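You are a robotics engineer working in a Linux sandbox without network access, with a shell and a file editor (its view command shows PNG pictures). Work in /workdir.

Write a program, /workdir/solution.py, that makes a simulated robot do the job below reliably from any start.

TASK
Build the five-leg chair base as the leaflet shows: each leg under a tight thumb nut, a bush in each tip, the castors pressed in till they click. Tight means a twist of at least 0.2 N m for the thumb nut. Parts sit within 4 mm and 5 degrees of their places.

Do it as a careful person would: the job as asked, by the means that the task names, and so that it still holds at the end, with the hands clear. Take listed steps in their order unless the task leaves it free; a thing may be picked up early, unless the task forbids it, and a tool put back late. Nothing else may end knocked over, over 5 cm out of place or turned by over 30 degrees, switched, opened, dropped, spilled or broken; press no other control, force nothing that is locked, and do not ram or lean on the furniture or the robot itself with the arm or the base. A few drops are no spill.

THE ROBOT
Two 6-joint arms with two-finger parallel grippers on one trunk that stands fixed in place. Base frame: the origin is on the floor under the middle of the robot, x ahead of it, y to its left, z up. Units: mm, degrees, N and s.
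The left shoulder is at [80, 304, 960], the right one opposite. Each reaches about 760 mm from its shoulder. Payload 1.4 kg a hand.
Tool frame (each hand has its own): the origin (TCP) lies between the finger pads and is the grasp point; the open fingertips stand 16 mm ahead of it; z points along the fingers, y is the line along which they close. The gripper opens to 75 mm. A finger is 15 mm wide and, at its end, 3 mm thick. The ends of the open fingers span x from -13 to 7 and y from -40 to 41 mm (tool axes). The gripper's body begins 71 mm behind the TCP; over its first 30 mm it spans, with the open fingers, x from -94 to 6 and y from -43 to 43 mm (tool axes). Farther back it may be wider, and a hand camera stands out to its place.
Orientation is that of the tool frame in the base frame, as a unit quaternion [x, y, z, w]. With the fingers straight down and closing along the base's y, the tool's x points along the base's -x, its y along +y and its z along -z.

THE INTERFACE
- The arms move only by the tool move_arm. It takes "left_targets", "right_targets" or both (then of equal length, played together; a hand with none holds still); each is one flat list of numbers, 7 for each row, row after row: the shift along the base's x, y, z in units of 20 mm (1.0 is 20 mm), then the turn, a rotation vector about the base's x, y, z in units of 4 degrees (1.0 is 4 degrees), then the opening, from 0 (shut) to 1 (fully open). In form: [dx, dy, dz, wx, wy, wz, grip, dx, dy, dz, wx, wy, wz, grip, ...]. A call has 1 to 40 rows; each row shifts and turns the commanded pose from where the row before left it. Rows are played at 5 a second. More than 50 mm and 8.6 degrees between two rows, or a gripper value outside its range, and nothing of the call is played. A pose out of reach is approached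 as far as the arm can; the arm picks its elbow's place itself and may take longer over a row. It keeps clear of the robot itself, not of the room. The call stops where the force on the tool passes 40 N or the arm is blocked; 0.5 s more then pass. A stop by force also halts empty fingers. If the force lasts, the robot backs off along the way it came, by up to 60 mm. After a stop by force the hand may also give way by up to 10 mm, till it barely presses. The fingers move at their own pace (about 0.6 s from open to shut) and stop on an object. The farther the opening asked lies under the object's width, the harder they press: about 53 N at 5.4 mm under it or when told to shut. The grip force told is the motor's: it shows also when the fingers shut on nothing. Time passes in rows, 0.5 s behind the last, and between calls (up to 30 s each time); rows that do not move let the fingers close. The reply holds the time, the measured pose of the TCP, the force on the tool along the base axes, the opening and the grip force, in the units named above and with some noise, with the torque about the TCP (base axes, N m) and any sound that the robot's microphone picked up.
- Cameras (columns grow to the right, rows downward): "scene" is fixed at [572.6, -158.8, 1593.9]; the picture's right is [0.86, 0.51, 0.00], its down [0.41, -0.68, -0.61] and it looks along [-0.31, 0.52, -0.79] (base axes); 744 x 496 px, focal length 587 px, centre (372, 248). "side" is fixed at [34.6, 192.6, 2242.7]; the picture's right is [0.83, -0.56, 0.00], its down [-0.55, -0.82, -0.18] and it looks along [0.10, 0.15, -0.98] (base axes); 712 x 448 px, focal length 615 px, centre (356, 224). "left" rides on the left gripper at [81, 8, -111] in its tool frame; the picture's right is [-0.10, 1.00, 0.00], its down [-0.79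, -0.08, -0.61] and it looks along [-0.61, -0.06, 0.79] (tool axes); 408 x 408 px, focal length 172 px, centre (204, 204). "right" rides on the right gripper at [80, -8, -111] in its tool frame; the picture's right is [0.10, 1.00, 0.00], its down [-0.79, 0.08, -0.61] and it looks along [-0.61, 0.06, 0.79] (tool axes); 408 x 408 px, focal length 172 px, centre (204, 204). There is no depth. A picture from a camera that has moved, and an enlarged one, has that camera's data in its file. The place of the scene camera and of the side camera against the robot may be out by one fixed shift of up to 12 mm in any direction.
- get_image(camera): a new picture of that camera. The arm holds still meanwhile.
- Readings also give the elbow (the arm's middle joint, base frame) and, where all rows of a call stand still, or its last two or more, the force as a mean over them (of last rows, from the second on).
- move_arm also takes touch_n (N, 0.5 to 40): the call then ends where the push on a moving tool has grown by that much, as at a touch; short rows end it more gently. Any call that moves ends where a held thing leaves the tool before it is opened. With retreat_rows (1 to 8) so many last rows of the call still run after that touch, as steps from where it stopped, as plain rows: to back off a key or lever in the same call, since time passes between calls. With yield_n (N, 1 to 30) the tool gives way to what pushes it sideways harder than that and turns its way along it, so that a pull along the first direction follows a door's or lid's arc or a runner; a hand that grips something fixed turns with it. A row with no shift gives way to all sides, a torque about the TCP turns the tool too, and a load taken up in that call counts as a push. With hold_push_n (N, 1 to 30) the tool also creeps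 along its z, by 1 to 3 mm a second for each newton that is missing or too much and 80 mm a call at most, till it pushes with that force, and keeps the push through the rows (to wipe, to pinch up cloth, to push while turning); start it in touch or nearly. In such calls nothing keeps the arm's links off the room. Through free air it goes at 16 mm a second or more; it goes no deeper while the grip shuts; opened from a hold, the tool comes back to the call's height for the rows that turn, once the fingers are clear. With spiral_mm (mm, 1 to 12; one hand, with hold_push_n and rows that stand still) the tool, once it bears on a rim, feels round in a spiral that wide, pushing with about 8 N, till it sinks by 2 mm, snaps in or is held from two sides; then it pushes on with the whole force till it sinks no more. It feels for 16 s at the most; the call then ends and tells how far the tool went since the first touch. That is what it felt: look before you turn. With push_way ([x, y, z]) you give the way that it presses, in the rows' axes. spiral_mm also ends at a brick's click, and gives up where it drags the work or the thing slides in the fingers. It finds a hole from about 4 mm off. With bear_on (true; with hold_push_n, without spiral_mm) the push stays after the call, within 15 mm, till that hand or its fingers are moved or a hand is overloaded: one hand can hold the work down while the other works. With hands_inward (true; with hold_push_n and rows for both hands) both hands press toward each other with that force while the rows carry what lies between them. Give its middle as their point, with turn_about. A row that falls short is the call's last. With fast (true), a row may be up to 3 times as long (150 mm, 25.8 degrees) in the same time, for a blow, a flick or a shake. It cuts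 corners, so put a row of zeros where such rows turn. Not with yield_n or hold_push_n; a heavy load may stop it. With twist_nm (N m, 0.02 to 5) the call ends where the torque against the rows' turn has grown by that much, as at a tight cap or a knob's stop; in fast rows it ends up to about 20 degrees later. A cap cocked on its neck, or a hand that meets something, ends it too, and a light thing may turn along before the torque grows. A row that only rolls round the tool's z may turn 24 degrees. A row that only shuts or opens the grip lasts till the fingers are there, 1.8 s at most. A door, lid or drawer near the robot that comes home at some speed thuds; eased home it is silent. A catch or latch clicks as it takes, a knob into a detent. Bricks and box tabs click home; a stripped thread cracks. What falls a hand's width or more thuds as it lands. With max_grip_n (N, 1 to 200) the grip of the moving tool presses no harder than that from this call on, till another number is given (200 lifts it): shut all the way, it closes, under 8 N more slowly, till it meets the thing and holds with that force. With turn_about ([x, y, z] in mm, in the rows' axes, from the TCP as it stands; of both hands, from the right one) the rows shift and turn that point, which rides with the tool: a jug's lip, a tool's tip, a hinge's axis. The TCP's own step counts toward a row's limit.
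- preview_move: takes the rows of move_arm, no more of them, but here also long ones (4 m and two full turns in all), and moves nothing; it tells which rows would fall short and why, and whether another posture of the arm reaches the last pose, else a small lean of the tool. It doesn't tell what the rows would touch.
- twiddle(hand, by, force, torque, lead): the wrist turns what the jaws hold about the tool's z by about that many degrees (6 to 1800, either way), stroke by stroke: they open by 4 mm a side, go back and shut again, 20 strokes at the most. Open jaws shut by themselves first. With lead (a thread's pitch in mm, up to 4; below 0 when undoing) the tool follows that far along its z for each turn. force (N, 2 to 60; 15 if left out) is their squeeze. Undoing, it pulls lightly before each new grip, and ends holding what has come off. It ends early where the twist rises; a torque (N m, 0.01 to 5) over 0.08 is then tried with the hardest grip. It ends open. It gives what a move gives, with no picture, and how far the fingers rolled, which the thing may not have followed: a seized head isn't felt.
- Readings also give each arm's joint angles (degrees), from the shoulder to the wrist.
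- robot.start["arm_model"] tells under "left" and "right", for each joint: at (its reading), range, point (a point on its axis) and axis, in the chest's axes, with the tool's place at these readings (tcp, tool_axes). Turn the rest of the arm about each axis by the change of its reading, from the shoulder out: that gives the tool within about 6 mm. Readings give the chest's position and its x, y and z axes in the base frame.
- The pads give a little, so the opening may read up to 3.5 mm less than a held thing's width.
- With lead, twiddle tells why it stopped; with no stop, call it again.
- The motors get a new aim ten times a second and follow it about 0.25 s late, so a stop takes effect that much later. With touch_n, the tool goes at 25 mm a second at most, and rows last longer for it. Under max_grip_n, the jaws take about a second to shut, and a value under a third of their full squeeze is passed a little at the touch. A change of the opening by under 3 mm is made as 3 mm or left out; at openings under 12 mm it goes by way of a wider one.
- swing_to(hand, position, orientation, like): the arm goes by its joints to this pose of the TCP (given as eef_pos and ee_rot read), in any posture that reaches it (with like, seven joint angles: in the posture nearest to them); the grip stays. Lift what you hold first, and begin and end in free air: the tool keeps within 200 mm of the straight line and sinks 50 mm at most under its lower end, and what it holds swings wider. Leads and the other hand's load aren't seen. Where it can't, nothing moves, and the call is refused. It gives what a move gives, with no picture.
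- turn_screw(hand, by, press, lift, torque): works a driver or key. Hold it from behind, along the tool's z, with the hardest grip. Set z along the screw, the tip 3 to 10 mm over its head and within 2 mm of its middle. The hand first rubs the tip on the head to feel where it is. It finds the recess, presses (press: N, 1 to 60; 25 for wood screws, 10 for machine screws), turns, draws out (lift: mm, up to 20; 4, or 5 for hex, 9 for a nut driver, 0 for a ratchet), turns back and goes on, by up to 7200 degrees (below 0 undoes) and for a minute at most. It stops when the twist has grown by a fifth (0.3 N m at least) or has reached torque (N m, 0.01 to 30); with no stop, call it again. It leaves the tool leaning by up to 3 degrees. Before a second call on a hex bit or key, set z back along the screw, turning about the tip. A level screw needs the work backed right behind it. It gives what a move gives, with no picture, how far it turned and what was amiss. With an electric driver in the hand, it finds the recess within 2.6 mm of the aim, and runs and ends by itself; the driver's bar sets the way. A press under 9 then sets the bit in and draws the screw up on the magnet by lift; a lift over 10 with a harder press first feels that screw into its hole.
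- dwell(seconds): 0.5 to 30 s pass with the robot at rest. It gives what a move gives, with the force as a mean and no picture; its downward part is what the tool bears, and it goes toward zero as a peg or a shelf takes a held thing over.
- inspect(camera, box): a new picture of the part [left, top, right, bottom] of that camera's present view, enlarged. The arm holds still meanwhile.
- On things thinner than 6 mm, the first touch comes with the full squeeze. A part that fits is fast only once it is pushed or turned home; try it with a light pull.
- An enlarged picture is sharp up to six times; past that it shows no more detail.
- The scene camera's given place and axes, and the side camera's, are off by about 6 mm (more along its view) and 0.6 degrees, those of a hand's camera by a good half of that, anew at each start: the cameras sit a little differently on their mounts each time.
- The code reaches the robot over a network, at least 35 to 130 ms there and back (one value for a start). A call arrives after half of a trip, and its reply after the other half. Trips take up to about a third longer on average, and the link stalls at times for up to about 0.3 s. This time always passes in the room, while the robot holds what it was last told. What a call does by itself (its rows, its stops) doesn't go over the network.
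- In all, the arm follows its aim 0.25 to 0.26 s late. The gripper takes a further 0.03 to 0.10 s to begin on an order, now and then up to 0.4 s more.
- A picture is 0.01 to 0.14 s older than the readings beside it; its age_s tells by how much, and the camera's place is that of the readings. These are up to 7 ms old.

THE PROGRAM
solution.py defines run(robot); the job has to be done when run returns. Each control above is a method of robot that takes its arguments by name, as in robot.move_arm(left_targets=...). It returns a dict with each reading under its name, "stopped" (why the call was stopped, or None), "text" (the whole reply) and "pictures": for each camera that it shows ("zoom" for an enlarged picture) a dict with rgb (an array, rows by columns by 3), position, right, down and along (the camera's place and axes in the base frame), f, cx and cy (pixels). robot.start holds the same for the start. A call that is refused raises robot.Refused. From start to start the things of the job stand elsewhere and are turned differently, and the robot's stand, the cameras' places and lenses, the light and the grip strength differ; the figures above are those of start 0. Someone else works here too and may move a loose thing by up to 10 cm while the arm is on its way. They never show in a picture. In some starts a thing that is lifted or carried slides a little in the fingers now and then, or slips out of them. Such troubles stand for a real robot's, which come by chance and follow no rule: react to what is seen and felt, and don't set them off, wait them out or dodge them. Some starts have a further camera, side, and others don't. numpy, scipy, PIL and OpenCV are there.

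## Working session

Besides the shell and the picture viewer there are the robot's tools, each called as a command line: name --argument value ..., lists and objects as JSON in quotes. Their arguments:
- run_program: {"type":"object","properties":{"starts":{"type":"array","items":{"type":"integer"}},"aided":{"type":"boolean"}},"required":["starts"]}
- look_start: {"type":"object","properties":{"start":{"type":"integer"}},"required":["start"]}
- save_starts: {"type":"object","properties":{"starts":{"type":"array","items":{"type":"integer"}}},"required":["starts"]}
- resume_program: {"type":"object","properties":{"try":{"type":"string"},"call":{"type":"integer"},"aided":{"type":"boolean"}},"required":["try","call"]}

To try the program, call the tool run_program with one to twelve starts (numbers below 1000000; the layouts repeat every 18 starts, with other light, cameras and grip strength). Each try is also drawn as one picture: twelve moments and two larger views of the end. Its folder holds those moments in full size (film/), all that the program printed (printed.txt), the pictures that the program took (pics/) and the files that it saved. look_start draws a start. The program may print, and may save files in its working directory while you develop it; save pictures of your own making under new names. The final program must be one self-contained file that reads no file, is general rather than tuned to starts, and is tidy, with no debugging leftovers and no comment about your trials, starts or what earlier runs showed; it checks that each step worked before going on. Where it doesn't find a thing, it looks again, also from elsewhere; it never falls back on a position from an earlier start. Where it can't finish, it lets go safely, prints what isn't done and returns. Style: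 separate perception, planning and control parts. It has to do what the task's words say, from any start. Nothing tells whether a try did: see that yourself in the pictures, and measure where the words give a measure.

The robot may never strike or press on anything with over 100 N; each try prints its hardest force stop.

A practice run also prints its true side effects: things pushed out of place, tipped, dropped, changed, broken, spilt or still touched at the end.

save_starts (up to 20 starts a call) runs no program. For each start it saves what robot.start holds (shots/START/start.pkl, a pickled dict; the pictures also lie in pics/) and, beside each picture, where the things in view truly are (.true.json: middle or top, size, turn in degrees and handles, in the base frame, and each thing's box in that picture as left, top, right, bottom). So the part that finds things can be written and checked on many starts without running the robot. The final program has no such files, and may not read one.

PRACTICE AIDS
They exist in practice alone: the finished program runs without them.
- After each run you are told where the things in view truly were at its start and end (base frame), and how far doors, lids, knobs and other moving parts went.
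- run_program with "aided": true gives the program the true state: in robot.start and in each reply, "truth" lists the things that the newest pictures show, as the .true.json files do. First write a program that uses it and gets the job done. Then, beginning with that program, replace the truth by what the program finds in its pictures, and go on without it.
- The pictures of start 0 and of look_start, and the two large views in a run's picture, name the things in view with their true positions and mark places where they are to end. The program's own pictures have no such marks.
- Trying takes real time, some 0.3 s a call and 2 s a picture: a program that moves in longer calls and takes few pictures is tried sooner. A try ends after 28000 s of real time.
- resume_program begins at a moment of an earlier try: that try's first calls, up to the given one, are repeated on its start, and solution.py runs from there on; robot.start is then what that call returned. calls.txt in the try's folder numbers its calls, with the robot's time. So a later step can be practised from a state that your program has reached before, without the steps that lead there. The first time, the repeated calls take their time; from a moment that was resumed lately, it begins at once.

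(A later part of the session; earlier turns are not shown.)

```bash
cd /workdir && cat m/25_errors.py m/30_vision.py
```

```text
class ArmErrors:
    """Where the tool and its camera truly are for given joint readings.

    The values are the shift and turn of the arm's foot, the offsets of the six
    joints, the shift and turn of the camera on its mount, and the sag of the big
    and of the small joints. A sense tells, from -1 to 1, which way each joint last moved.
    """

    LIKELY = np.r_[np.zeros(18), 0.05, 0.45]
    SPREAD = np.r_[[15.0] * 3, [0.7] * 3, [2.0] * 6, [3.5] * 3, [0.5] * 3, 0.03, 0.15]
    BACKLASH = np.array([0.12, 0.07, 0.04, 0.03, 0.08, 0.06])
    SCATTER = np.diag([0.7] * 3 + [0.12] * 3) ** 2

    def __init__(self, side, stated_mount):
        self.side, self.stated_mount = side, stated_mount
        self.values, self.covariance = self.LIKELY.copy(), np.diag(self.SPREAD ** 2)
        self.sightings = []

    def foot(self, values=None):
        return nudge((self.values if values is None else values)[:6], shoulder(self.side))

    def _deviation(self, values, torques, sense):
        return values[6:12] + np.r_[0, values[[18, 18, 19, 19]], 0] * torques - self.BACKLASH * sense

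    def mount(self, values=None):
        values = self.values if values is None else values
        return nudge(values[12:18], self.stated_mount[:3, 3]) @ self.stated_mount

    def links(self, joints, sense=0.0):
        true_joints = joints + self._deviation(self.values, gravity_torques(self.side, joints), sense)
        return self.foot() @ np.array(link_poses(self.side, true_joints))

    def joints_for(self, tool, sense=0.0):
        """The readings at which the tool truly has this pose or these poses."""
        joints = backward(self.side, inverse(self.foot()) @ tool)
        return joints - self._deviation(self.values, gravity_torques(self.side, joints), sense)

    def _cameras(self, values, joints, sense):
        """Camera poses for rows of readings; a row of NaN stands for the tool's own frame."""
        true_joints = joints + self._deviation(values, gravity_torques(self.side, joints), sense)
        tools = self.foot(values) @ forward(self.side, true_joints)
        return np.where(np.isnan(tools[:, :1, 3:]), np.eye(4), tools) @ self.mount(values)

    def _slopes(self, joints, sense):
        cameras = self._cameras(self.values, joints, sense)
        slopes = [difference(self._cameras(self.values + step, joints, sense), cameras) / step.sum()
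                  for step in np.diag(self.SPREAD) * 1e-3]
        return cameras, np.stack(slopes, -1)

    def camera_covariance(self, joints, sense):
        slopes = self._slopes(joints[None], sense[None])[1][0]
        return slopes @ self.covariance @ slopes.T + self.SCATTER

    def learn(self, joints, sense, camera_pose, covariance):
        """Takes in where the camera was found at these readings, and fits all sightings anew."""
        self.sightings.append((joints, sense, camera_pose, np.linalg.inv(4 * covariance + self.SCATTER)))
        joints, sense, found, weights = (np.array(column) for column in zip(*self.sightings))
        for turn in range(6):
            cameras, slopes = self._slopes(joints, sense)
            misses = difference(found, cameras)
            surprise = np.einsum("ni,nij,nj->n", misses, weights, misses)
            trust = weights / (1 + (turn > 1) * surprise / 15)[:, None, None]
            self.covariance = np.linalg.inv(np.diag(self.SPREAD ** -2)
                                            + np.einsum("nia,nij,njb->ab", slopes, trust, slopes))
            self.values = self.values + self.covariance @ (
                np.einsum("nia,nij,nj->a", slopes, trust, misses) + (self.LIKELY - self.values) / self.SPREAD ** 2)

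# =============================================================================
# Perception: fitting models to the edges in pictures
# =============================================================================

class Camera:
    """The pose of a camera (x right, y down, z ahead), shared by its pictures."""

    def __init__(self, pose):
        self.pose = np.array(pose)

    @property
    def position(self):
        return self.pose[:3, 3]


class Lens:
    """What a camera covers when its picture is not enlarged."""

    def __init__(self, picture):
        self.focal, self.centre = picture["f"], np.array([picture["cx"], picture["cy"]])
        self.size = np.array(picture["rgb"].shape[1::-1])

    def box_round(self, point, radius):
        """The part of the picture that holds a ball round this point (camera frame), if any."""
        pixel = self.centre + self.focal * point[:2] / max(point[2], 1e-3)
        if (pixel < 0).any() or (pixel > self.size).any():
            return None
        share = np.clip(2 * radius * self.focal * length(point) / point[2] ** 2 / self.size.min(), 1 / 6, 1)
        corner = np.clip(pixel - share * self.size / 2, 0, (1 - share) * self.size)
        return np.r_[corner, corner + share * self.size].tolist()


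def stated_camera_pose(picture):
    axes = np.array([picture["right"], picture["down"], picture["along"]], float).T
    return make_pose(picture["position"], Rotation.from_matrix(axes).as_matrix())


class View:
    """One picture, with its brightness and warmth (red over blue) on a log scale."""

    def __init__(self, picture, camera):
        self.camera, self.rgb = camera, picture["rgb"]
        self.focal, self.centre = picture["f"], np.array([picture["cx"], picture["cy"]])
        self.size = np.array(self.rgb.shape[1::-1])
        logs = np.log(self.rgb.astype(np.float32) + 20)
        channels = np.dstack([logs.mean(2), 1.2 * (logs[..., 0] - logs[..., 2])])
        self.channels = cv2.GaussianBlur(channels, (0, 0), 0.7)
        self.hidden = np.zeros(self.rgb.shape[:2], np.uint8)
        self._responses = {}

    def local(self, points):
        return (points - self.camera.position) @ self.camera.pose[:3, :3]

    def project(self, points):
        """Pixel places of points; those behind the camera land far outside."""
        local = self.local(points)
        return self.centre + self.focal * local[..., :2] / np.maximum(local[..., 2:], 1e-3)

    def on_level(self, pixels, height):
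        """The points at that height which show at these pixels."""
        flat = (np.asarray(pixels, float) - self.centre) / self.focal
        rays = np.concatenate([flat, np.ones_like(flat[..., :1])], -1) @ self.camera.pose[:3, :3].T
        drop = np.minimum(rays[..., 2:], -1e-3)
        return self.camera.position + rays * (height - self.camera.position[2]) / drop

    def scale(self, point):
        """Pixels to a millimetre at that point."""
        return self.focal / max(self.local(point)[2], 20.0)

    def shows(self, pixels, border=0):
        inside = ((pixels >= border) & (pixels < self.size - border)).all(-1)
        cells = np.where(inside[..., None], pixels, 0).astype(int)
        return inside & (self.hidden[cells[..., 1], cells[..., 0]] == 0)

    def sample(self, image, pixels):
        """Values of an image of this view's size at pixel places (rows of places)."""
        places = np.clip(pixels - 0.5, -1e4, 1e4).astype(np.float32)
        return cv2.remap(image, places[..., 0], places[..., 1], cv2.INTER_LINEAR,
                         borderMode=cv2.BORDER_REPLICATE)

    def cover(self, mask, corners, margin):
        """Marks in a mask the convex hull of these points, widened by margin (mm)."""
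        corners = corners[self.local(corners)[:, 2] > 15]
        if len(corners) >= 3:
            hull = cv2.convexHull(np.clip(self.project(corners), -3e4, 3e4).astype(np.int32))
            cv2.fillConvexPoly(mask, hull, 1)
            cv2.polylines(mask, [hull], True, 1, int(np.clip(2 * margin * self.scale(corners.mean(0)), 1, 200)))

    def hide(self, corners, margin):
        self.cover(self.hidden, corners, margin)

    def slopes(self):
        return [cv2.Sobel(self.channels, cv2.CV_32F, dx, 1 - dx, scale=0.125) for dx in (1, 0)]

    def responses(self, tolerance):
        """For eight directions, how surely an edge of that direction lies within tolerance (pixels)."""
        if tolerance not in self._responses:
            slopes = self.slopes()
            across = [length(slopes[0] * np.cos(a) + slopes[1] * np.sin(a)).astype(np.float32)
                      for a in np.radians(22.5 * np.arange(8))]
            disc = cv2.getStructuringElement(cv2.MORPH_ELLIPSE, (tolerance | 1, tolerance | 1))
            layers = []
            for k in range(8):
                strength = np.clip((across[k] - 1.6 * across[k - 4] - 0.01) / 0.035, 0, 1) * (self.hidden == 0)
                strength = cv2.GaussianBlur(cv2.dilate(strength, disc), (0, 0), 0.4 * tolerance)
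                layers.append(strength - 0.7 * cv2.blur(strength, (8 * tolerance + 9,) * 2))
            self._responses[tolerance] = np.array(layers)
        return self._responses[tolerance]

    def agreement(self, points, tangents, tolerance):
        """How well edge points (any array of them) lie on edges; 0 where they do not show."""
        pixels, _, normals = edge_normals(self, points, tangents)
        shown = self.shows(pixels)
        cells = np.where(shown[..., None], pixels, 0).astype(int)
        directions = np.round(heading(normals) / 22.5).astype(int) % 8
        return self.responses(tolerance)[directions, cells[..., 1], cells[..., 0]] * shown


def crossing(solid, starts, ways):
    """At which multiples of their ways rays enter and leave a solid (enter >= leave: they miss it)."""
    pose, half, is_round = solid
    starts, ways = (starts - pose[:3, 3]) @ pose[:3, :3], ways @ pose[:3, :3]
    ways[abs(ways) < 1e-9] = 1e-9
    ends = np.stack([(-half - starts) / ways, (half - starts) / ways])
    enter, leave = ends.min(0).max(1), ends.max(0).min(1)
    if is_round:
        a, b = (ways[:, :2] ** 2).sum(1), (starts[:, :2] * ways[:, :2]).sum(1)
        root = np.sqrt(np.maximum(b * b - a * ((starts[:, :2] ** 2).sum(1) - half[0] ** 2), 0))
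        enter, leave = np.maximum(enter, (-b - root) / a), np.minimum(leave, (root - b) / a)
    return enter, leave


def inside(points, solids, margin=0.0):
    """Which of the points lie within margin of one of the solids."""
    result = np.zeros(points.shape[:-1], bool)
    for pose, half, is_round in solids:
        local = (points - pose[:3, 3]) @ pose[:3, :3]
        result |= (abs(local) < half + margin).all(-1) & (length(local[..., :2]) * is_round < half[0] + margin)
    return result


def blocked(points, eye, solids):
    """Which of the points lie behind or inside one of the solids, seen from eye."""
    result = np.zeros(len(points), bool)
    rays = eye - points
    sights = unit(rays)
    for pose, half, is_round in solids:
        offsets = pose[:3, 3] - points
        along = np.maximum((offsets * sights).sum(1), 0)
        near = np.flatnonzero(~result & ((offsets ** 2).sum(1) - along ** 2 < half @ half))
        if len(near):
            enter, leave = crossing((pose, half - 0.2, is_round), points[near], rays[near])
            result[near] = (leave > np.maximum(enter, 0)) & (enter < 1)
    return result


CHAMFER_DEPTH = 2.0         # an edge sunk this little under a face still shows


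def visible_edges(view, body, solids):
    """Edge points and tangents of a body, in its own frame, that show in a view."""
    points, tangents = body.shape.edges(transform(inverse(body.pose), view.camera.position))
    placed = transform(body.pose, points)
    keep = np.flatnonzero(view.shows(view.project(placed), 3))
    nearer = placed[keep] + CHAMFER_DEPTH * unit(view.camera.position - placed[keep])
    keep = keep[~blocked(nearer, view.camera.position, solids)]
    return points[keep], tangents[keep]


def edge_normals(view, points, tangents):
    pixels = view.project(points)
    along = unit(view.project(points + 0.1 * tangents) - pixels)
    return pixels, along, np.stack([-along[..., 1], along[..., 0]], -1)


def match_edges(view, points, tangents, reach):
    """For each model point the edge within reach (pixels) across it: place, normal, weight."""
    pixels, along, normals = edge_normals(view, points, tangents)
    steps = np.arange(-reach - 1, reach + 1.1, 0.5)
    lines = pixels[:, None] + steps[:, None] * normals[:, None]
    profiles = sum(view.sample(view.channels, lines + aside * along[:, None]) for aside in (-1.5, 0, 1.5)) / 3
    slopes, steps = length(profiles[:, 2:] - profiles[:, :-2]), steps[2:-2]
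    before, middle, after = slopes[:, :-2], slopes[:, 1:-1], slopes[:, 2:]
    merit = (middle >= before) * (middle >= after) * np.sqrt(middle) * np.exp(-1.4 * (steps / reach) ** 2)
    best = np.arange(len(points)), merit.argmax(1)
    bend = np.minimum(before[best] - 2 * middle[best] + after[best], -1e-9)
    offsets = steps[best[1]] + np.clip(0.25 * (before[best] - after[best]) / bend, -0.5, 0.5)
    weights = np.clip((middle[best] - 0.02) / 0.05, 0, 1) * (merit[best] > 0)
    return pixels + offsets[:, None] * normals, normals, weights


def loosely(shift_mm, turn_deg):
    return np.diag([shift_mm] * 3 + [turn_deg] * 3).astype(float)


def sliding(shift_mm, turn_deg):
    return np.diag([shift_mm, shift_mm, 0, 0, 0, turn_deg]).astype(float)


class Fit:
    """Moves cameras and bodies until the bodies' edges lie on those in the views.

    freedom maps each camera or body that may move to a 6 x 6 matrix whose columns
    are its likely shifts and turns. Bodies under screens only hide others.
    """

    EDGE_NOISE, SHAPE_NOISE = 0.6, 0.3          # pixels and mm

    def __init__(self, views, bodies, freedom, reaches=(8, 6, 4, 3, 2, 2), screens=()):
        self.views, self.bodies = views, bodies
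        self.screens = [body for body in screens if body not in bodies]
        self.columns = {thing: slice(6 * k, 6 * k + 6) for k, thing in enumerate(freedom)}
        self.freedom, self.starts = freedom, {thing: thing.pose for thing in freedom}
        self.state = np.zeros(6 * len(freedom))
        self.information = np.eye(len(self.state))
        for number, reach in enumerate(reaches):
            if number % 2 == 0:
                self._choose_edges()
            matches = self._match(reach)
            for _ in range(3 if freedom else 0):
                self._step(matches, reach)
        self._rate(self._match(2.5))

    def _choose_edges(self):
        solids = [solid for body in self.bodies + self.screens for solid in body.solids()]
        edges = [(view, body, *visible_edges(view, body, solids))
                 for view in self.views for body in self.bodies]
        self.edges = [entry for entry in edges if len(entry[2])]

    def _match(self, reach):
        return [match_edges(view, transform(body.pose, points), tangents @ body.pose[:3, :3].T, reach)
                for view, body, points, tangents in self.edges]

    def _step(self, matches, reach):
        information, pull = np.eye(len(self.state)), self.state.copy()
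        for (view, body, points, _), (places, normals, weights) in zip(self.edges, matches):
            placed = transform(body.pose, points)
            local = view.local(placed)
            misses = ((view.project(placed) - places) * normals).sum(1)
            slopes = np.c_[normals, -(normals * local[:, :2]).sum(1) / local[:, 2]]
            slopes = (slopes * view.focal / local[:, 2:]) @ view.camera.pose[:3, :3].T
            rows = np.zeros((len(points), len(self.state)))
            for thing, sign in ((body, 1), (view.camera, -1)):
                if thing in self.freedom:
                    turns = np.radians(np.cross(placed - thing.position, slopes))
                    rows[:, self.columns[thing]] = sign * np.c_[slopes, turns] @ self.freedom[thing]
            noise = np.hypot(self.EDGE_NOISE, self.SHAPE_NOISE * view.focal / local[:, 2])
            weights = weights / (1 + (misses / np.maximum(noise, reach / 4)) ** 2) / noise ** 2
            information += rows.T @ (rows * weights[:, None])
            pull += rows.T @ (weights * misses)
        self.state -= np.linalg.solve(information, pull)
        self.information = information
        for thing, start in self.starts.items():
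            thing.pose = nudge(self.freedom[thing] @ self.state[self.columns[thing]], start[:3, 3]) @ start

    def _rate(self, matches):
        self.seen = {body: 0 for body in self.bodies}
        self.hits = {body: 0.0 for body in self.bodies}
        for (view, body, points, _), (places, _, weights) in zip(self.edges, matches):
            misses = length(view.project(transform(body.pose, points)) - places)
            tolerance = 0.9 + 0.2 * view.scale(body.position)
            self.seen[body] += len(points)
            self.hits[body] += (weights * (misses < tolerance)).sum()

    def support(self, body=None):
        """The share of a body's visible edge points (or of all) that lie on an edge."""
        bodies = self.bodies if body is None else [body]
        return sum(self.hits[b] for b in bodies) / max(sum(self.seen[b] for b in bodies), 1)

    def covariance(self, thing):
        columns, freedom = self.columns[thing], self.freedom[thing]
        return freedom @ np.linalg.inv(self.information)[columns, columns] @ freedom.T


def grid(*axes):
    """All combinations of the values of the axes, as one array for each axis."""
    return [values.ravel() for values in np.meshgrid(*axes)]


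def find_camera(view, bodies, covariance, screens=()):
    """Fits a view's camera to known bodies, after a search over its turn if that is unsure."""
    camera, start = view.camera, view.camera.pose
    reach = min(2.5 * np.sqrt(np.diag(covariance)[3:].max()), 10.5)
    if reach > 1.5:
        solids = [solid for body in [*bodies, *screens] for solid in body.solids()]
        edges = [(body.pose, *visible_edges(view, body, solids)) for body in bodies]
        points = np.concatenate([transform(pose, points) for pose, points, _ in edges])[::2]
        tangents = np.concatenate([tangents @ pose[:3, :3].T for pose, _, tangents in edges])[::2]
        steps = np.arange(-reach, reach + 0.1, 1.3)
        turns = Rotation.from_rotvec(np.transpose(grid(steps, steps, steps)), degrees=True).as_matrix()
        scores = view.agreement((points - camera.position) @ turns + camera.position, tangents @ turns, 4).sum(1)
        starts = [make_pose(camera.position, turns[k] @ start[:3, :3]) for k in np.argsort(-scores)[[0, 3, 9]]]
        freedom = loosely(12, 2)
    else:
        starts, freedom = [start], 2 * np.linalg.cholesky(covariance)
    results = []
    for camera.pose in starts:
        results.append((Fit([view], bodies, {camera: freedom}, (9, 7, 5, 4, 3, 2, 2), screens), camera.pose))
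    fit, camera.pose = max(results, key=lambda result: sum(result[0].hits.values()))
    return fit
```

```bash
cd /workdir && cat m/35_search.py m/40_parts.py m/45_scene.py m/50_space.py
```

```text
# =============================================================================
# Perception: finding the board, the hub and the leaflet
# =============================================================================

TABLE_LEVELS = np.arange(660.0, 841.0, 15.0)


def best_of(views, kind, poses, freedom, count=4, screens=()):
    """Rates rough poses of a big thing, fits the most likely ones and returns the best with its fit."""
    shape = SHAPES[kind]
    every = max(len(shape.points) // 130, 1)
    points, tangents = shape.points[::every], shape.tangents[::every]
    scores = np.concatenate([
        sum(view.agreement(transform(some, points), tangents @ np.swapaxes(some[:, :3, :3], 1, 2), 5).sum(1)
            for view in views)
        for some in np.array_split(poses, len(poses) // 2000 + 1)])
    results = []
    for _ in range(count):
        body = Body(kind, poses[scores.argmax()])
        outline = transform(body.pose, points[::20])
        scores[length(transform(poses, points[::20]) - outline).max(1) < 25] = -np.inf
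        results.append((body, Fit(views, [body], {body: freedom}, (9, 7, 5, 4, 3, 2), screens)))
    return max(results, key=lambda result: result[1].hits[result[0]])


def blue_spots(view):
    """Pixel places of small blue patches in warmer surroundings, the clearest first."""
    warmth = view.channels[..., 1]
    contrast = cv2.GaussianBlur(warmth, (0, 0), 12) - cv2.GaussianBlur(warmth, (0, 0), 2)
    peaks = (contrast == cv2.dilate(contrast, np.ones((15, 15)))) & (view.hidden == 0)
    rows, columns = np.nonzero(peaks)
    return np.c_[columns, rows][np.argsort(-contrast[peaks])[:14]] + 0.5


def find_hub(view, levels=TABLE_LEVELS):
    """The hub, by taking each blue spot for one of the pads of its jig."""
    pads = np.concatenate([view.on_level(blue_spots(view), level + CHANNEL_FLOOR) for level in levels])
    poses = shift(*pads.T)[:, None] @ turn_z(np.arange(0, 360, 2.0)) @ shift(-PAD_RADIUS, 0, -CHANNEL_FLOOR)
    return best_of([view], "hub", poses.reshape(-1, 4, 4), np.diag([15, 15, 15, 0, 0, 3.0]))


def find_board(view, hub):
    """The board on which the hub stands."""
    along, across, turn = grid(np.arange(-160, 161, 10.0), np.arange(-100, 101, 10.0), np.arange(0, 360, 1.5))
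    poses = shift(*hub.position) @ turn_z(turn) @ shift(across, along)
    warmth = cv2.GaussianBlur(view.channels[..., 1], (0, 0), 2)
    rim = np.array([(x, y, 0) for x in (-1, 0, 1) for y in (-1, -0.5, 0, 0.5, 1) if max(abs(x), abs(y)) == 1])
    contrast = 0.0
    for margin, sign in ((-15, 1), (15, -1)):
        pixels = view.project(transform(poses, rim * np.r_[BOARD_HALF + margin, 0]))
        cells = np.clip(pixels, 0, view.size - 1).astype(int)
        contrast = contrast + sign * warmth[cells[..., 1], cells[..., 0]]
    likely = poses[np.argsort(-np.clip(contrast, -0.5, 0.5).sum(1))[:6000]]
    return best_of([view], "board", likely, np.diag([15, 15, 3, 0, 0, 2.0]), 6, [hub])


def find_leaflet(views, board):
    """The leaflet behind the board; where it does not show, its place is taken to be the nearest."""
    x, y, turn = grid(np.arange(0, 121, 8.0), np.arange(-120, 121, 8.0), np.arange(-12, 12.1, 1.5))
    edge = board.pose @ shift(BOARD_HALF[0], 0, -BOARD_THICKNESS)
    leaflet, fit = best_of(views, "leaflet", edge @ shift(x, y) @ turn_z(turn), sliding(15, 3), 3)
    return leaflet if fit.support() > 0.3 else Body("leaflet", edge @ shift(35))


# =============================================================================
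# Perception: finding and telling apart the loose parts
# =============================================================================

ORDER = ("leg", "nut", "bush", "castor")
ROUND = ("nut", "bush")
MIDDLES = {"leg": np.array([0, 0, 11.0]), "nut": np.array([0, 0, 10.5]), "bush": np.array([0, 0, 18.9]),
           "castor": CASTOR_AXLE}
# The ways in which a part can lie, as a turn and the height of its middle; the handiest comes first.
RESTS = {kind: np.array([shift(z=height) @ turn @ shift(*-MIDDLES[kind]) for turn, height in ways])
         for kind, ways in {
             "leg": [(turn_x(0), 11), (turn_x(90), 13.2), (turn_x(180), 11), (turn_x(270), 13.2)],
             "nut": [(turn_x(0), 10.5), (turn_y(90), 12.8), (turn_x(180), 5.1)],
             "bush": [(turn_x(0), 18.9), (turn_y(77.6), 12.3), (turn_x(180), 2.6)],
             "castor": [(turn_y(51), 25), (turn_y(-85), 25), (turn_x(90), 24.3), (turn_x(-90), 24.3)]}.items()}


def middle(part):
    return transform(part.pose, MIDDLES[part.kind])


def rate_poses(views, shape, poses, offsets, tolerance):
    """How well a shape's edges agree with the views, for each pose shifted by each offset."""
    scores = np.zeros((len(poses), len(offsets)))
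    place = transform(poses, shape.points[::16]).mean((0, 1))
    every = 1 + (len(poses) > 20)
    for view in views:
        if not view.shows(view.project(place)):
            continue
        eyes = transform(inverse(poses), view.camera.position)
        points, tangents = shape.edges(eyes)
        owners, edges = np.indices(points.shape[:2])[:, :, ::every].reshape(2, -1)
        points = points[owners, edges]
        shown = ~blocked(points + CHAMFER_DEPTH * unit(eyes[owners] - points), eyes[owners], shape.solids)
        owners, points, tangents = owners[shown], points[shown], tangents[edges[shown]]
        pixels, _, normals = edge_normals(view, transform(poses[owners], points[:, None])[:, 0],
                                          (poses[owners, :3, :3] @ tangents[..., None])[..., 0])
        responses = view.responses(int(np.clip(round(tolerance * view.scale(place)), 3, 15)))
        rows, columns = responses.shape[1:]
        layers = np.round(heading(normals) / 22.5).astype(int) % 8
        cells = layers * rows * columns + np.floor(pixels).astype(int) @ [1, columns]
        steps = np.round(view.project(place + offsets) - view.project(place)).astype(int) @ [1, columns]
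        values = responses.take(cells[:, None] + steps, mode="clip") - np.float32(0.15)
        values[~view.shows(pixels)] = 0
        scores += every * np.add.reduceat(values, np.searchsorted(owners, np.arange(len(poses))))
    return scores


def stands(kind, pose):
    """Whether a round part has its axis upright, so that its heading does not matter."""
    return kind in ROUND and abs(pose[2, 2]) > 0.99


def spun(kind, rest, step):
    return turn_z(np.arange(0, 1 if stands(kind, rest) else 360, step)) @ rest


def fit_part(views, kind, pose, freedom, screens):
    """A part fitted from a first guess, with its support; its merit is what it explains less what it lacks."""
    part = Body(kind, pose)
    reach = np.clip(3 * max(view.scale(part.position) for view in views), 4, 10)
    fit = Fit(views, [part], {part: freedom}, (reach, 0.7 * reach, 0.5 * reach, 2, 2), screens)
    above_clutter = rate_poses(views, part.shape, part.pose[None], np.zeros((1, 3)), 3.0)[0, 0]
    part.merit, part.support = (fit.hits[part] - 0.4 * fit.seen[part] + above_clutter) / len(views), fit.support()
    return part


def ways_to_lie(kind):
    """Stacks of poses in which a thing may lie round a spot on the floor; a leg has one end there."""
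    if kind == "wheels":
        return [shift(z=25 + 10 * np.sin(np.radians(2 * lean))) @ turn_z(np.arange(0, span, step)) @ turn_x(lean)
                for lean, span, step in ((0, 180, 15), (15, 360, 15), (35, 360, 20), (72, 360, 45), (90, 1, 1))]
    ends, step = ((-69, 69), 5) if kind == "leg" else ((0,), 15)
    return [np.concatenate([spun(kind, shift(end) @ rest, step) for end in ends]) for rest in RESTS[kind]]


def guesses(views, kind, place, reach, floor):
    """The best pose, with its rating, for each way in which a thing can lie on the floor round this place."""
    step = max(reach / 7, 1.5)
    x, y = grid(*[np.arange(-reach, reach + 0.1, step)] * 2)
    spots = place + np.c_[x, y, 0 * x]
    margins = (2, 22) if kind == "wheels" else (2,)
    offsets = np.unique(np.concatenate([np.c_[x, y, floor.top(spots, m) - place[2]] for m in margins]), axis=0)
    found = []
    for poses in ways_to_lie(kind):
        scores = rate_poses(views, SHAPES[kind], shift(*place) @ poses, offsets, max(3.0, step))
        pose, offset = np.unravel_index(scores.argmax(), scores.shape)
        found.append((scores.max() / len(views), shift(*place + offsets[offset]) @ poses[pose]))
    return sorted(found, key=lambda guess: -guess[0])


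def most_telling(parts):
    return max(parts, key=lambda part: part.merit, default=None)


def castor_on(views, wheels, screens):
    """The castor that has its wheels at this pose, by a search for its stem all round the axle."""
    spin, flip = grid(np.arange(0, 360, 6.0), np.array([0, 180]))
    poses = wheels @ turn_y(spin) @ turn_z(flip) @ shift(*-CASTOR_AXLE)
    solids = [solid for body in screens for solid in body.solids()]
    buried = inside(transform(poses, [[0, 0, -CASTOR_STEM + 3], [0, 0, -5]]), solids, -3.5).any(1)
    scores = rate_poses(views, SHAPES["castor"], poses, np.zeros((1, 3)), 3.0)[:, 0] - 5 * buried * len(views)
    return most_telling(fit_part(views, "castor", poses[k], loosely(2, 4), screens) for k in np.argsort(-scores)[:3])


def best_guess(views, kind, poses, screens):
    """Fits guesses as lying just so, and the best of them also as leaning, and returns the best part."""
    if kind == "wheels":
        wheels = most_telling(fit_part(views, kind, pose, loosely(5, 10), screens) for pose in poses)
        wheels = fit_part(views, kind, wheels.pose, loosely(4, 8), screens)
        return castor_on(views, wheels.pose, screens) if wheels.support > 0.4 else wheels
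    part = most_telling(fit_part(views, kind, pose, sliding(4, 0 if stands(kind, pose) else 8), screens)
                        for pose in poses)
    if 0.25 < part.support < 0.88:
        leaning = fit_part(views, kind, part.pose, loosely(4, 8), screens)
        if leaning.support > part.support + 0.07 and leaning.merit > 1.1 * part.merit:
            return leaning
    return part


def believable(part, screens):
    """Whether a fitted part shows well enough, and not where another is."""
    others = [solid for body in screens if body.kind in ORDER for solid in body.solids()]
    return (part.kind in ORDER and part.support > (0.6 if part.kind == "leg" else 0.42) and part.merit > 22
            and inside(transform(part.pose, part.shape.points), others, 1).mean() < 0.2)


def identify(views, place, floor, screens, kinds=ORDER):
    """The part that shows round a place on the floor, or None."""
    things = [{"castor": "wheels"}.get(kind, kind) for kind in kinds]
    rated = {thing: guesses(views, thing, place, 32 if thing == "wheels" else 14, floor) for thing in things}
    enough = max(0.5 * max(found[0][0] for found in rated.values()), 14)
    parts = [best_guess(views, thing, [pose for score, pose in found[:3] if score > 0.75 * found[0][0]], screens)
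             for thing, found in rated.items() if found[0][0] > enough]
    return most_telling(part for part in parts if believable(part, screens))


def racked_castor(views, hole, screens):
    """The castor that stands in the rack's hole at this place, or None."""
    poses = shift(*hole - UP) @ turn_z(np.arange(0, 360, 6.0)) @ turn_y(2)
    scores = rate_poses(views, SHAPES["castor"], poses, np.zeros((1, 3)), 3.0)
    part = fit_part(views, "castor", poses[scores.argmax()], np.diag([0.3, 0.3, 0.1, 1, 1, 6]), screens)
    return part if believable(part, screens) and part.support > 0.55 and length(part.position - hole) < 4 else None


def pegged_bush(views, peg, screens):
    """The bush that stands on the peg at this place, or None."""
    part = fit_part(views, "bush", shift(*peg), sliding(2, 0), screens)
    return part if believable(part, screens) and part.support > 0.6 and length(part.position - peg) < 3 else None


def solid_corners(solid):
    pose, half, is_round = solid
    angles = np.radians(np.arange(15, 360, 30) if is_round else np.arange(45, 360, 90))
    ring = np.c_[np.cos(angles), np.sin(angles)] * (1.03 if is_round else np.sqrt(2))
    return transform(pose, np.array([(x, y, z) for x, y in ring for z in (-1, 1)]) * half)


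def stir(views, places, solids):
    """How much the views show at each place of edges that run all ways and are not those of the solids."""
    total, count = np.zeros(len(places)), np.zeros(len(places))
    for view in views:
        covered = view.hidden.copy()
        for solid in solids:
            view.cover(covered, solid_corners(solid), 3)
        across, down = view.slopes()
        products = [(a * b).sum(2) for a, b in ((across, across), (across, down), (down, down))]
        power = products[0] + products[2] + 1e-9
        weight = np.clip((np.sqrt(power) - 0.02) / 0.04, 0, 1) * (covered == 0) / power
        xx, xy, yy = (cv2.GaussianBlur(product * weight, (0, 0), 8 * view.scale(places.mean(0)))
                      for product in products)
        pixels = view.project(places)
        clear = view.shows(pixels) & (view.sample(covered, pixels[None])[0] == 0)
        total += clear * np.sqrt(np.maximum(view.sample((xx + yy) / 2 - np.hypot((xx - yy) / 2, xy), pixels[None])[0], 0))
        count += clear
    return total / (count + 0.3)


def find_parts(views, scene, centre, half, thorough=False):
    """Finds anew the loose parts in a square round the centre; if thorough, also faint ones and those on the hub."""
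    square = inverse(shift(*centre) @ turn_z(heading(scene.board.pose[:3, 0])))
    scene.loose = [part for part in scene.loose if abs(transform(square, middle(part))[:2]).max() > half]
    for homes, finder in ((RACK_HOLES, racked_castor), (PEGS, pegged_bush)):
        for home in transform(scene.board.pose, homes):
            part = abs(transform(square, home)[:2]).max() < half + 20 and finder(views, home, scene.bodies())
            scene.loose += [part] if part else []
    x, y = grid(*[np.arange(-half - 12, half + 12.1, 3.0)] * 2)
    places = transform(inverse(square), np.c_[x, y, 0 * x])
    floor = Relief(scene.level - BOARD_THICKNESS).plus([scene.board] + scene.assembly() * thorough)
    places[:, 2] = floor.top(places)
    on_board = transform(inverse(scene.board.pose), places)
    untried, signs = (on_board[:, 0] > -BOARD_HALF[0] - 45) & (on_board[:, 1] < BOARD_HALF[1] + 12), None
    for _ in range(30):
        if signs is None:
            known = [scene.mount, scene.leaflet, *scene.loose] + scene.assembly() * (not thorough)
            solids = scene.board.solids()[1:] + [solid for body in known for solid in body.solids()]
            signs = stir(views, places + 14 * UP, solids)
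        best = (signs * untried).argmax()
        if signs[best] * untried[best] < (0.15 if thorough else 0.27):
            return
        untried &= length(places - places[best]) > 20
        part = identify(views, places[best], floor, scene.bodies())
        if part:
            scene.loose.append(part)
            signs = None


# =============================================================================
# Perception: what is known of the work place
# =============================================================================

PLACES = range(5)


class Scene:
    """The fixtures, the parts that lie about, and those that are fitted (by kind and place)."""

    def __init__(self, board, hub, leaflet):
        self.board, self.hub, self.leaflet = board, hub, leaflet
        self.mount = Body("mount", np.eye(4))
        self.loose, self.fitted = [], {}
        self.surveyed = False
        self.settle()

    @property
    def level(self):
        return self.board.position[2]

    def settle(self):
        """Maps the things that do not move."""
        self.ground = Relief(self.level - BOARD_THICKNESS).plus(
            [self.board, self.leaflet, self.mount, Body("offside", self.board.pose)])

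    def assembly(self):
        return [self.hub, *self.fitted.values()]

    def bodies(self):
        return [self.board, *self.assembly(), *self.loose]

    def relief(self, without=()):
        """The heights of all but the given bodies; before the survey, all lies under a blanket."""
        relief = self.ground.plus([body for body in self.assembly() + self.loose if body not in without])
        if not self.surveyed:
            relief.heights = np.maximum(relief.heights, self.level + 90)
        return relief

    def seat(self, kind, place):
        """The pose in which a part of this kind is to end at that place."""
        spoke = self.hub.pose @ turn_z(72 * place)
        if kind == "leg":
            return spoke @ shift(STUD_RADIUS - LEG_HOLE, 0, CHANNEL_FLOOR)
        if kind == "nut":
            return spoke @ shift(STUD_RADIUS, 0, CHANNEL_FLOOR + LEG_HEIGHT)
        if kind == "bush":
            return self.fitted["leg", place].pose @ shift(LEG_SOCKET, 0, LEG_HEIGHT - BUSH_BODY)
        return shift(*self.fitted["bush", place].position + BUSH_HEIGHT * UP) @ turn_z(heading(spoke[:3, 0]))

    def open_places(self, kind):
        """The places that lack a part of this kind and have what must be there before it."""
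        before = ORDER[:ORDER.index(kind)]
        return [place for place in PLACES if (kind, place) not in self.fitted
                and all((other, place) in self.fitted for other in before)]

    def missing(self, kind):
        """How many parts of this kind are nowhere known."""
        return len(PLACES) - sum(body.kind == kind for body in self.bodies())

    def supply(self, kind):
        """The loose parts of a kind; of too many, the most clearly seen."""
        parts = sorted((part for part in self.loose if part.kind == kind), key=lambda part: -part.merit)
        return parts[:len(parts) + self.missing(kind)]

    def carry(self, motion, but=()):
        """Moves the hub and all that is fitted to it."""
        for body in self.assembly():
            if body not in but:
                body.pose = motion @ body.pose


# =============================================================================
# Planning: free space and routes
# =============================================================================

class Relief:
    """The height of whatever stands at each place of a grid."""

    CELL, CORNER, SIZE = 2.0, np.array([-400.0, -800.0]), np.array([700, 1000])

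    def __init__(self, heights):
        self.heights = np.broadcast_to(np.float32(heights), self.SIZE).copy()
        self._widened = {}

    def _cells(self, points):
        return np.clip(np.round((points[..., :2] - self.CORNER) / self.CELL), 0, self.SIZE - 1).astype(int)

    def plus(self, bodies):
        relief = Relief(self.heights)
        for solid in (solid for body in bodies for solid in body.solids()):
            middle, reach = solid[0][:3, 3], abs(solid[0][:3, :3]) @ solid[1]
            low, high = self._cells(middle - reach), self._cells(middle + reach) + 1
            rows, columns = grid(np.arange(low[0], high[0]), np.arange(low[1], high[1]))
            starts = np.c_[self.CORNER + self.CELL * np.c_[rows, columns], np.zeros(len(rows))]
            enter, leave = crossing(solid, starts, np.tile(UP, (len(rows), 1)))
            relief.heights[rows, columns] = np.maximum(relief.heights[rows, columns], leave * (leave > enter))
        return relief

    def top(self, points, margin=0):
        """The greatest height within margin of each point."""
        if margin not in self._widened:
            across = 2 * int(margin / self.CELL) + 1
            disc = cv2.getStructuringElement(cv2.MORPH_ELLIPSE, (across, across))
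            self._widened[margin] = cv2.dilate(self.heights, disc)
        cells = self._cells(points)
        return self._widened[margin][cells[..., 0], cells[..., 1]]

    def gap(self, poses, points, margin):
        """How far the points, at each of the poses, are above all within margin of them."""
        placed = transform(poses, points)
        return (placed[..., 2] - self.top(placed, margin)).min(-1)


def joint_line(start, goal, step=6.5):
    count = int(abs(goal - start).max() / step) + 1
    return start + np.linspace(0, 1, count + 1)[1:, None] * (goal - start)


def plan_route(errors, start, goal, points, relief):
    """Joint readings that take the hand (its points, tool frame) up, across and down, no higher than needed."""
    def rise(joints, height):
        tool = errors.links(joints)[-1]
        lift = height - transform(tool, points)[:, 2].min()
        if lift < 3:
            return joints[None]
        lifts = np.linspace(0, lift, int(lift / 22) + 2)[1:]
        return np.r_[[joints], within_limits(errors.joints_for(shift(z=lifts) @ tool))]

    for height in relief.heights.min() + np.arange(40, 320, 20):
        up, down = rise(start, height), rise(goal, height)[::-1]
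        for via in (down[0], np.r_[up[-1, 0], down[0, 1:]], np.r_[down[0, 0], up[-1, 1:]]):
            dense = np.r_[joint_line(up[-1], via, 2), joint_line(via, down[0], 2)]
            if relief.gap(errors.links(dense)[-1], points, 20).min() > 14:
                return np.r_[up[1:], joint_line(up[-1], via), joint_line(via, down[0]), down[1:]]
    raise Trouble("there is no free way for the arm")


def hand_pose(side, reach, swing, height, roll=0.0, tilt=0.0, tilt_way=0.0):
    """A tool pose by its place round the shoulder; the fingers tilt outward, or tilt_way from that."""
    foot = shoulder(side) * [1, 1, 0]
    return (shift(*foot) @ turn_z(swing) @ shift(reach, 0, height) @ turn_z(tilt_way) @ turn_y(-tilt)
            @ turn_z(roll - tilt_way) @ FINGERS_DOWN)


def lookout_pose(side, point, distance, aside):
    """A tool pose from which the hand's camera sees the point clear of the fingers, at an angle aside."""
    away = point - shoulder(side)
    slant = np.clip(np.degrees(np.arctan2(length(away[:2]) - 290, 330)), -10, 48)
    return (shift(*point) @ turn_z(heading(away)) @ turn_y(-slant) @ turn_x(aside) @ shift(z=distance)
            @ turn_y(12) @ FINGERS_DOWN @ shift(-80, 0, 111))
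```

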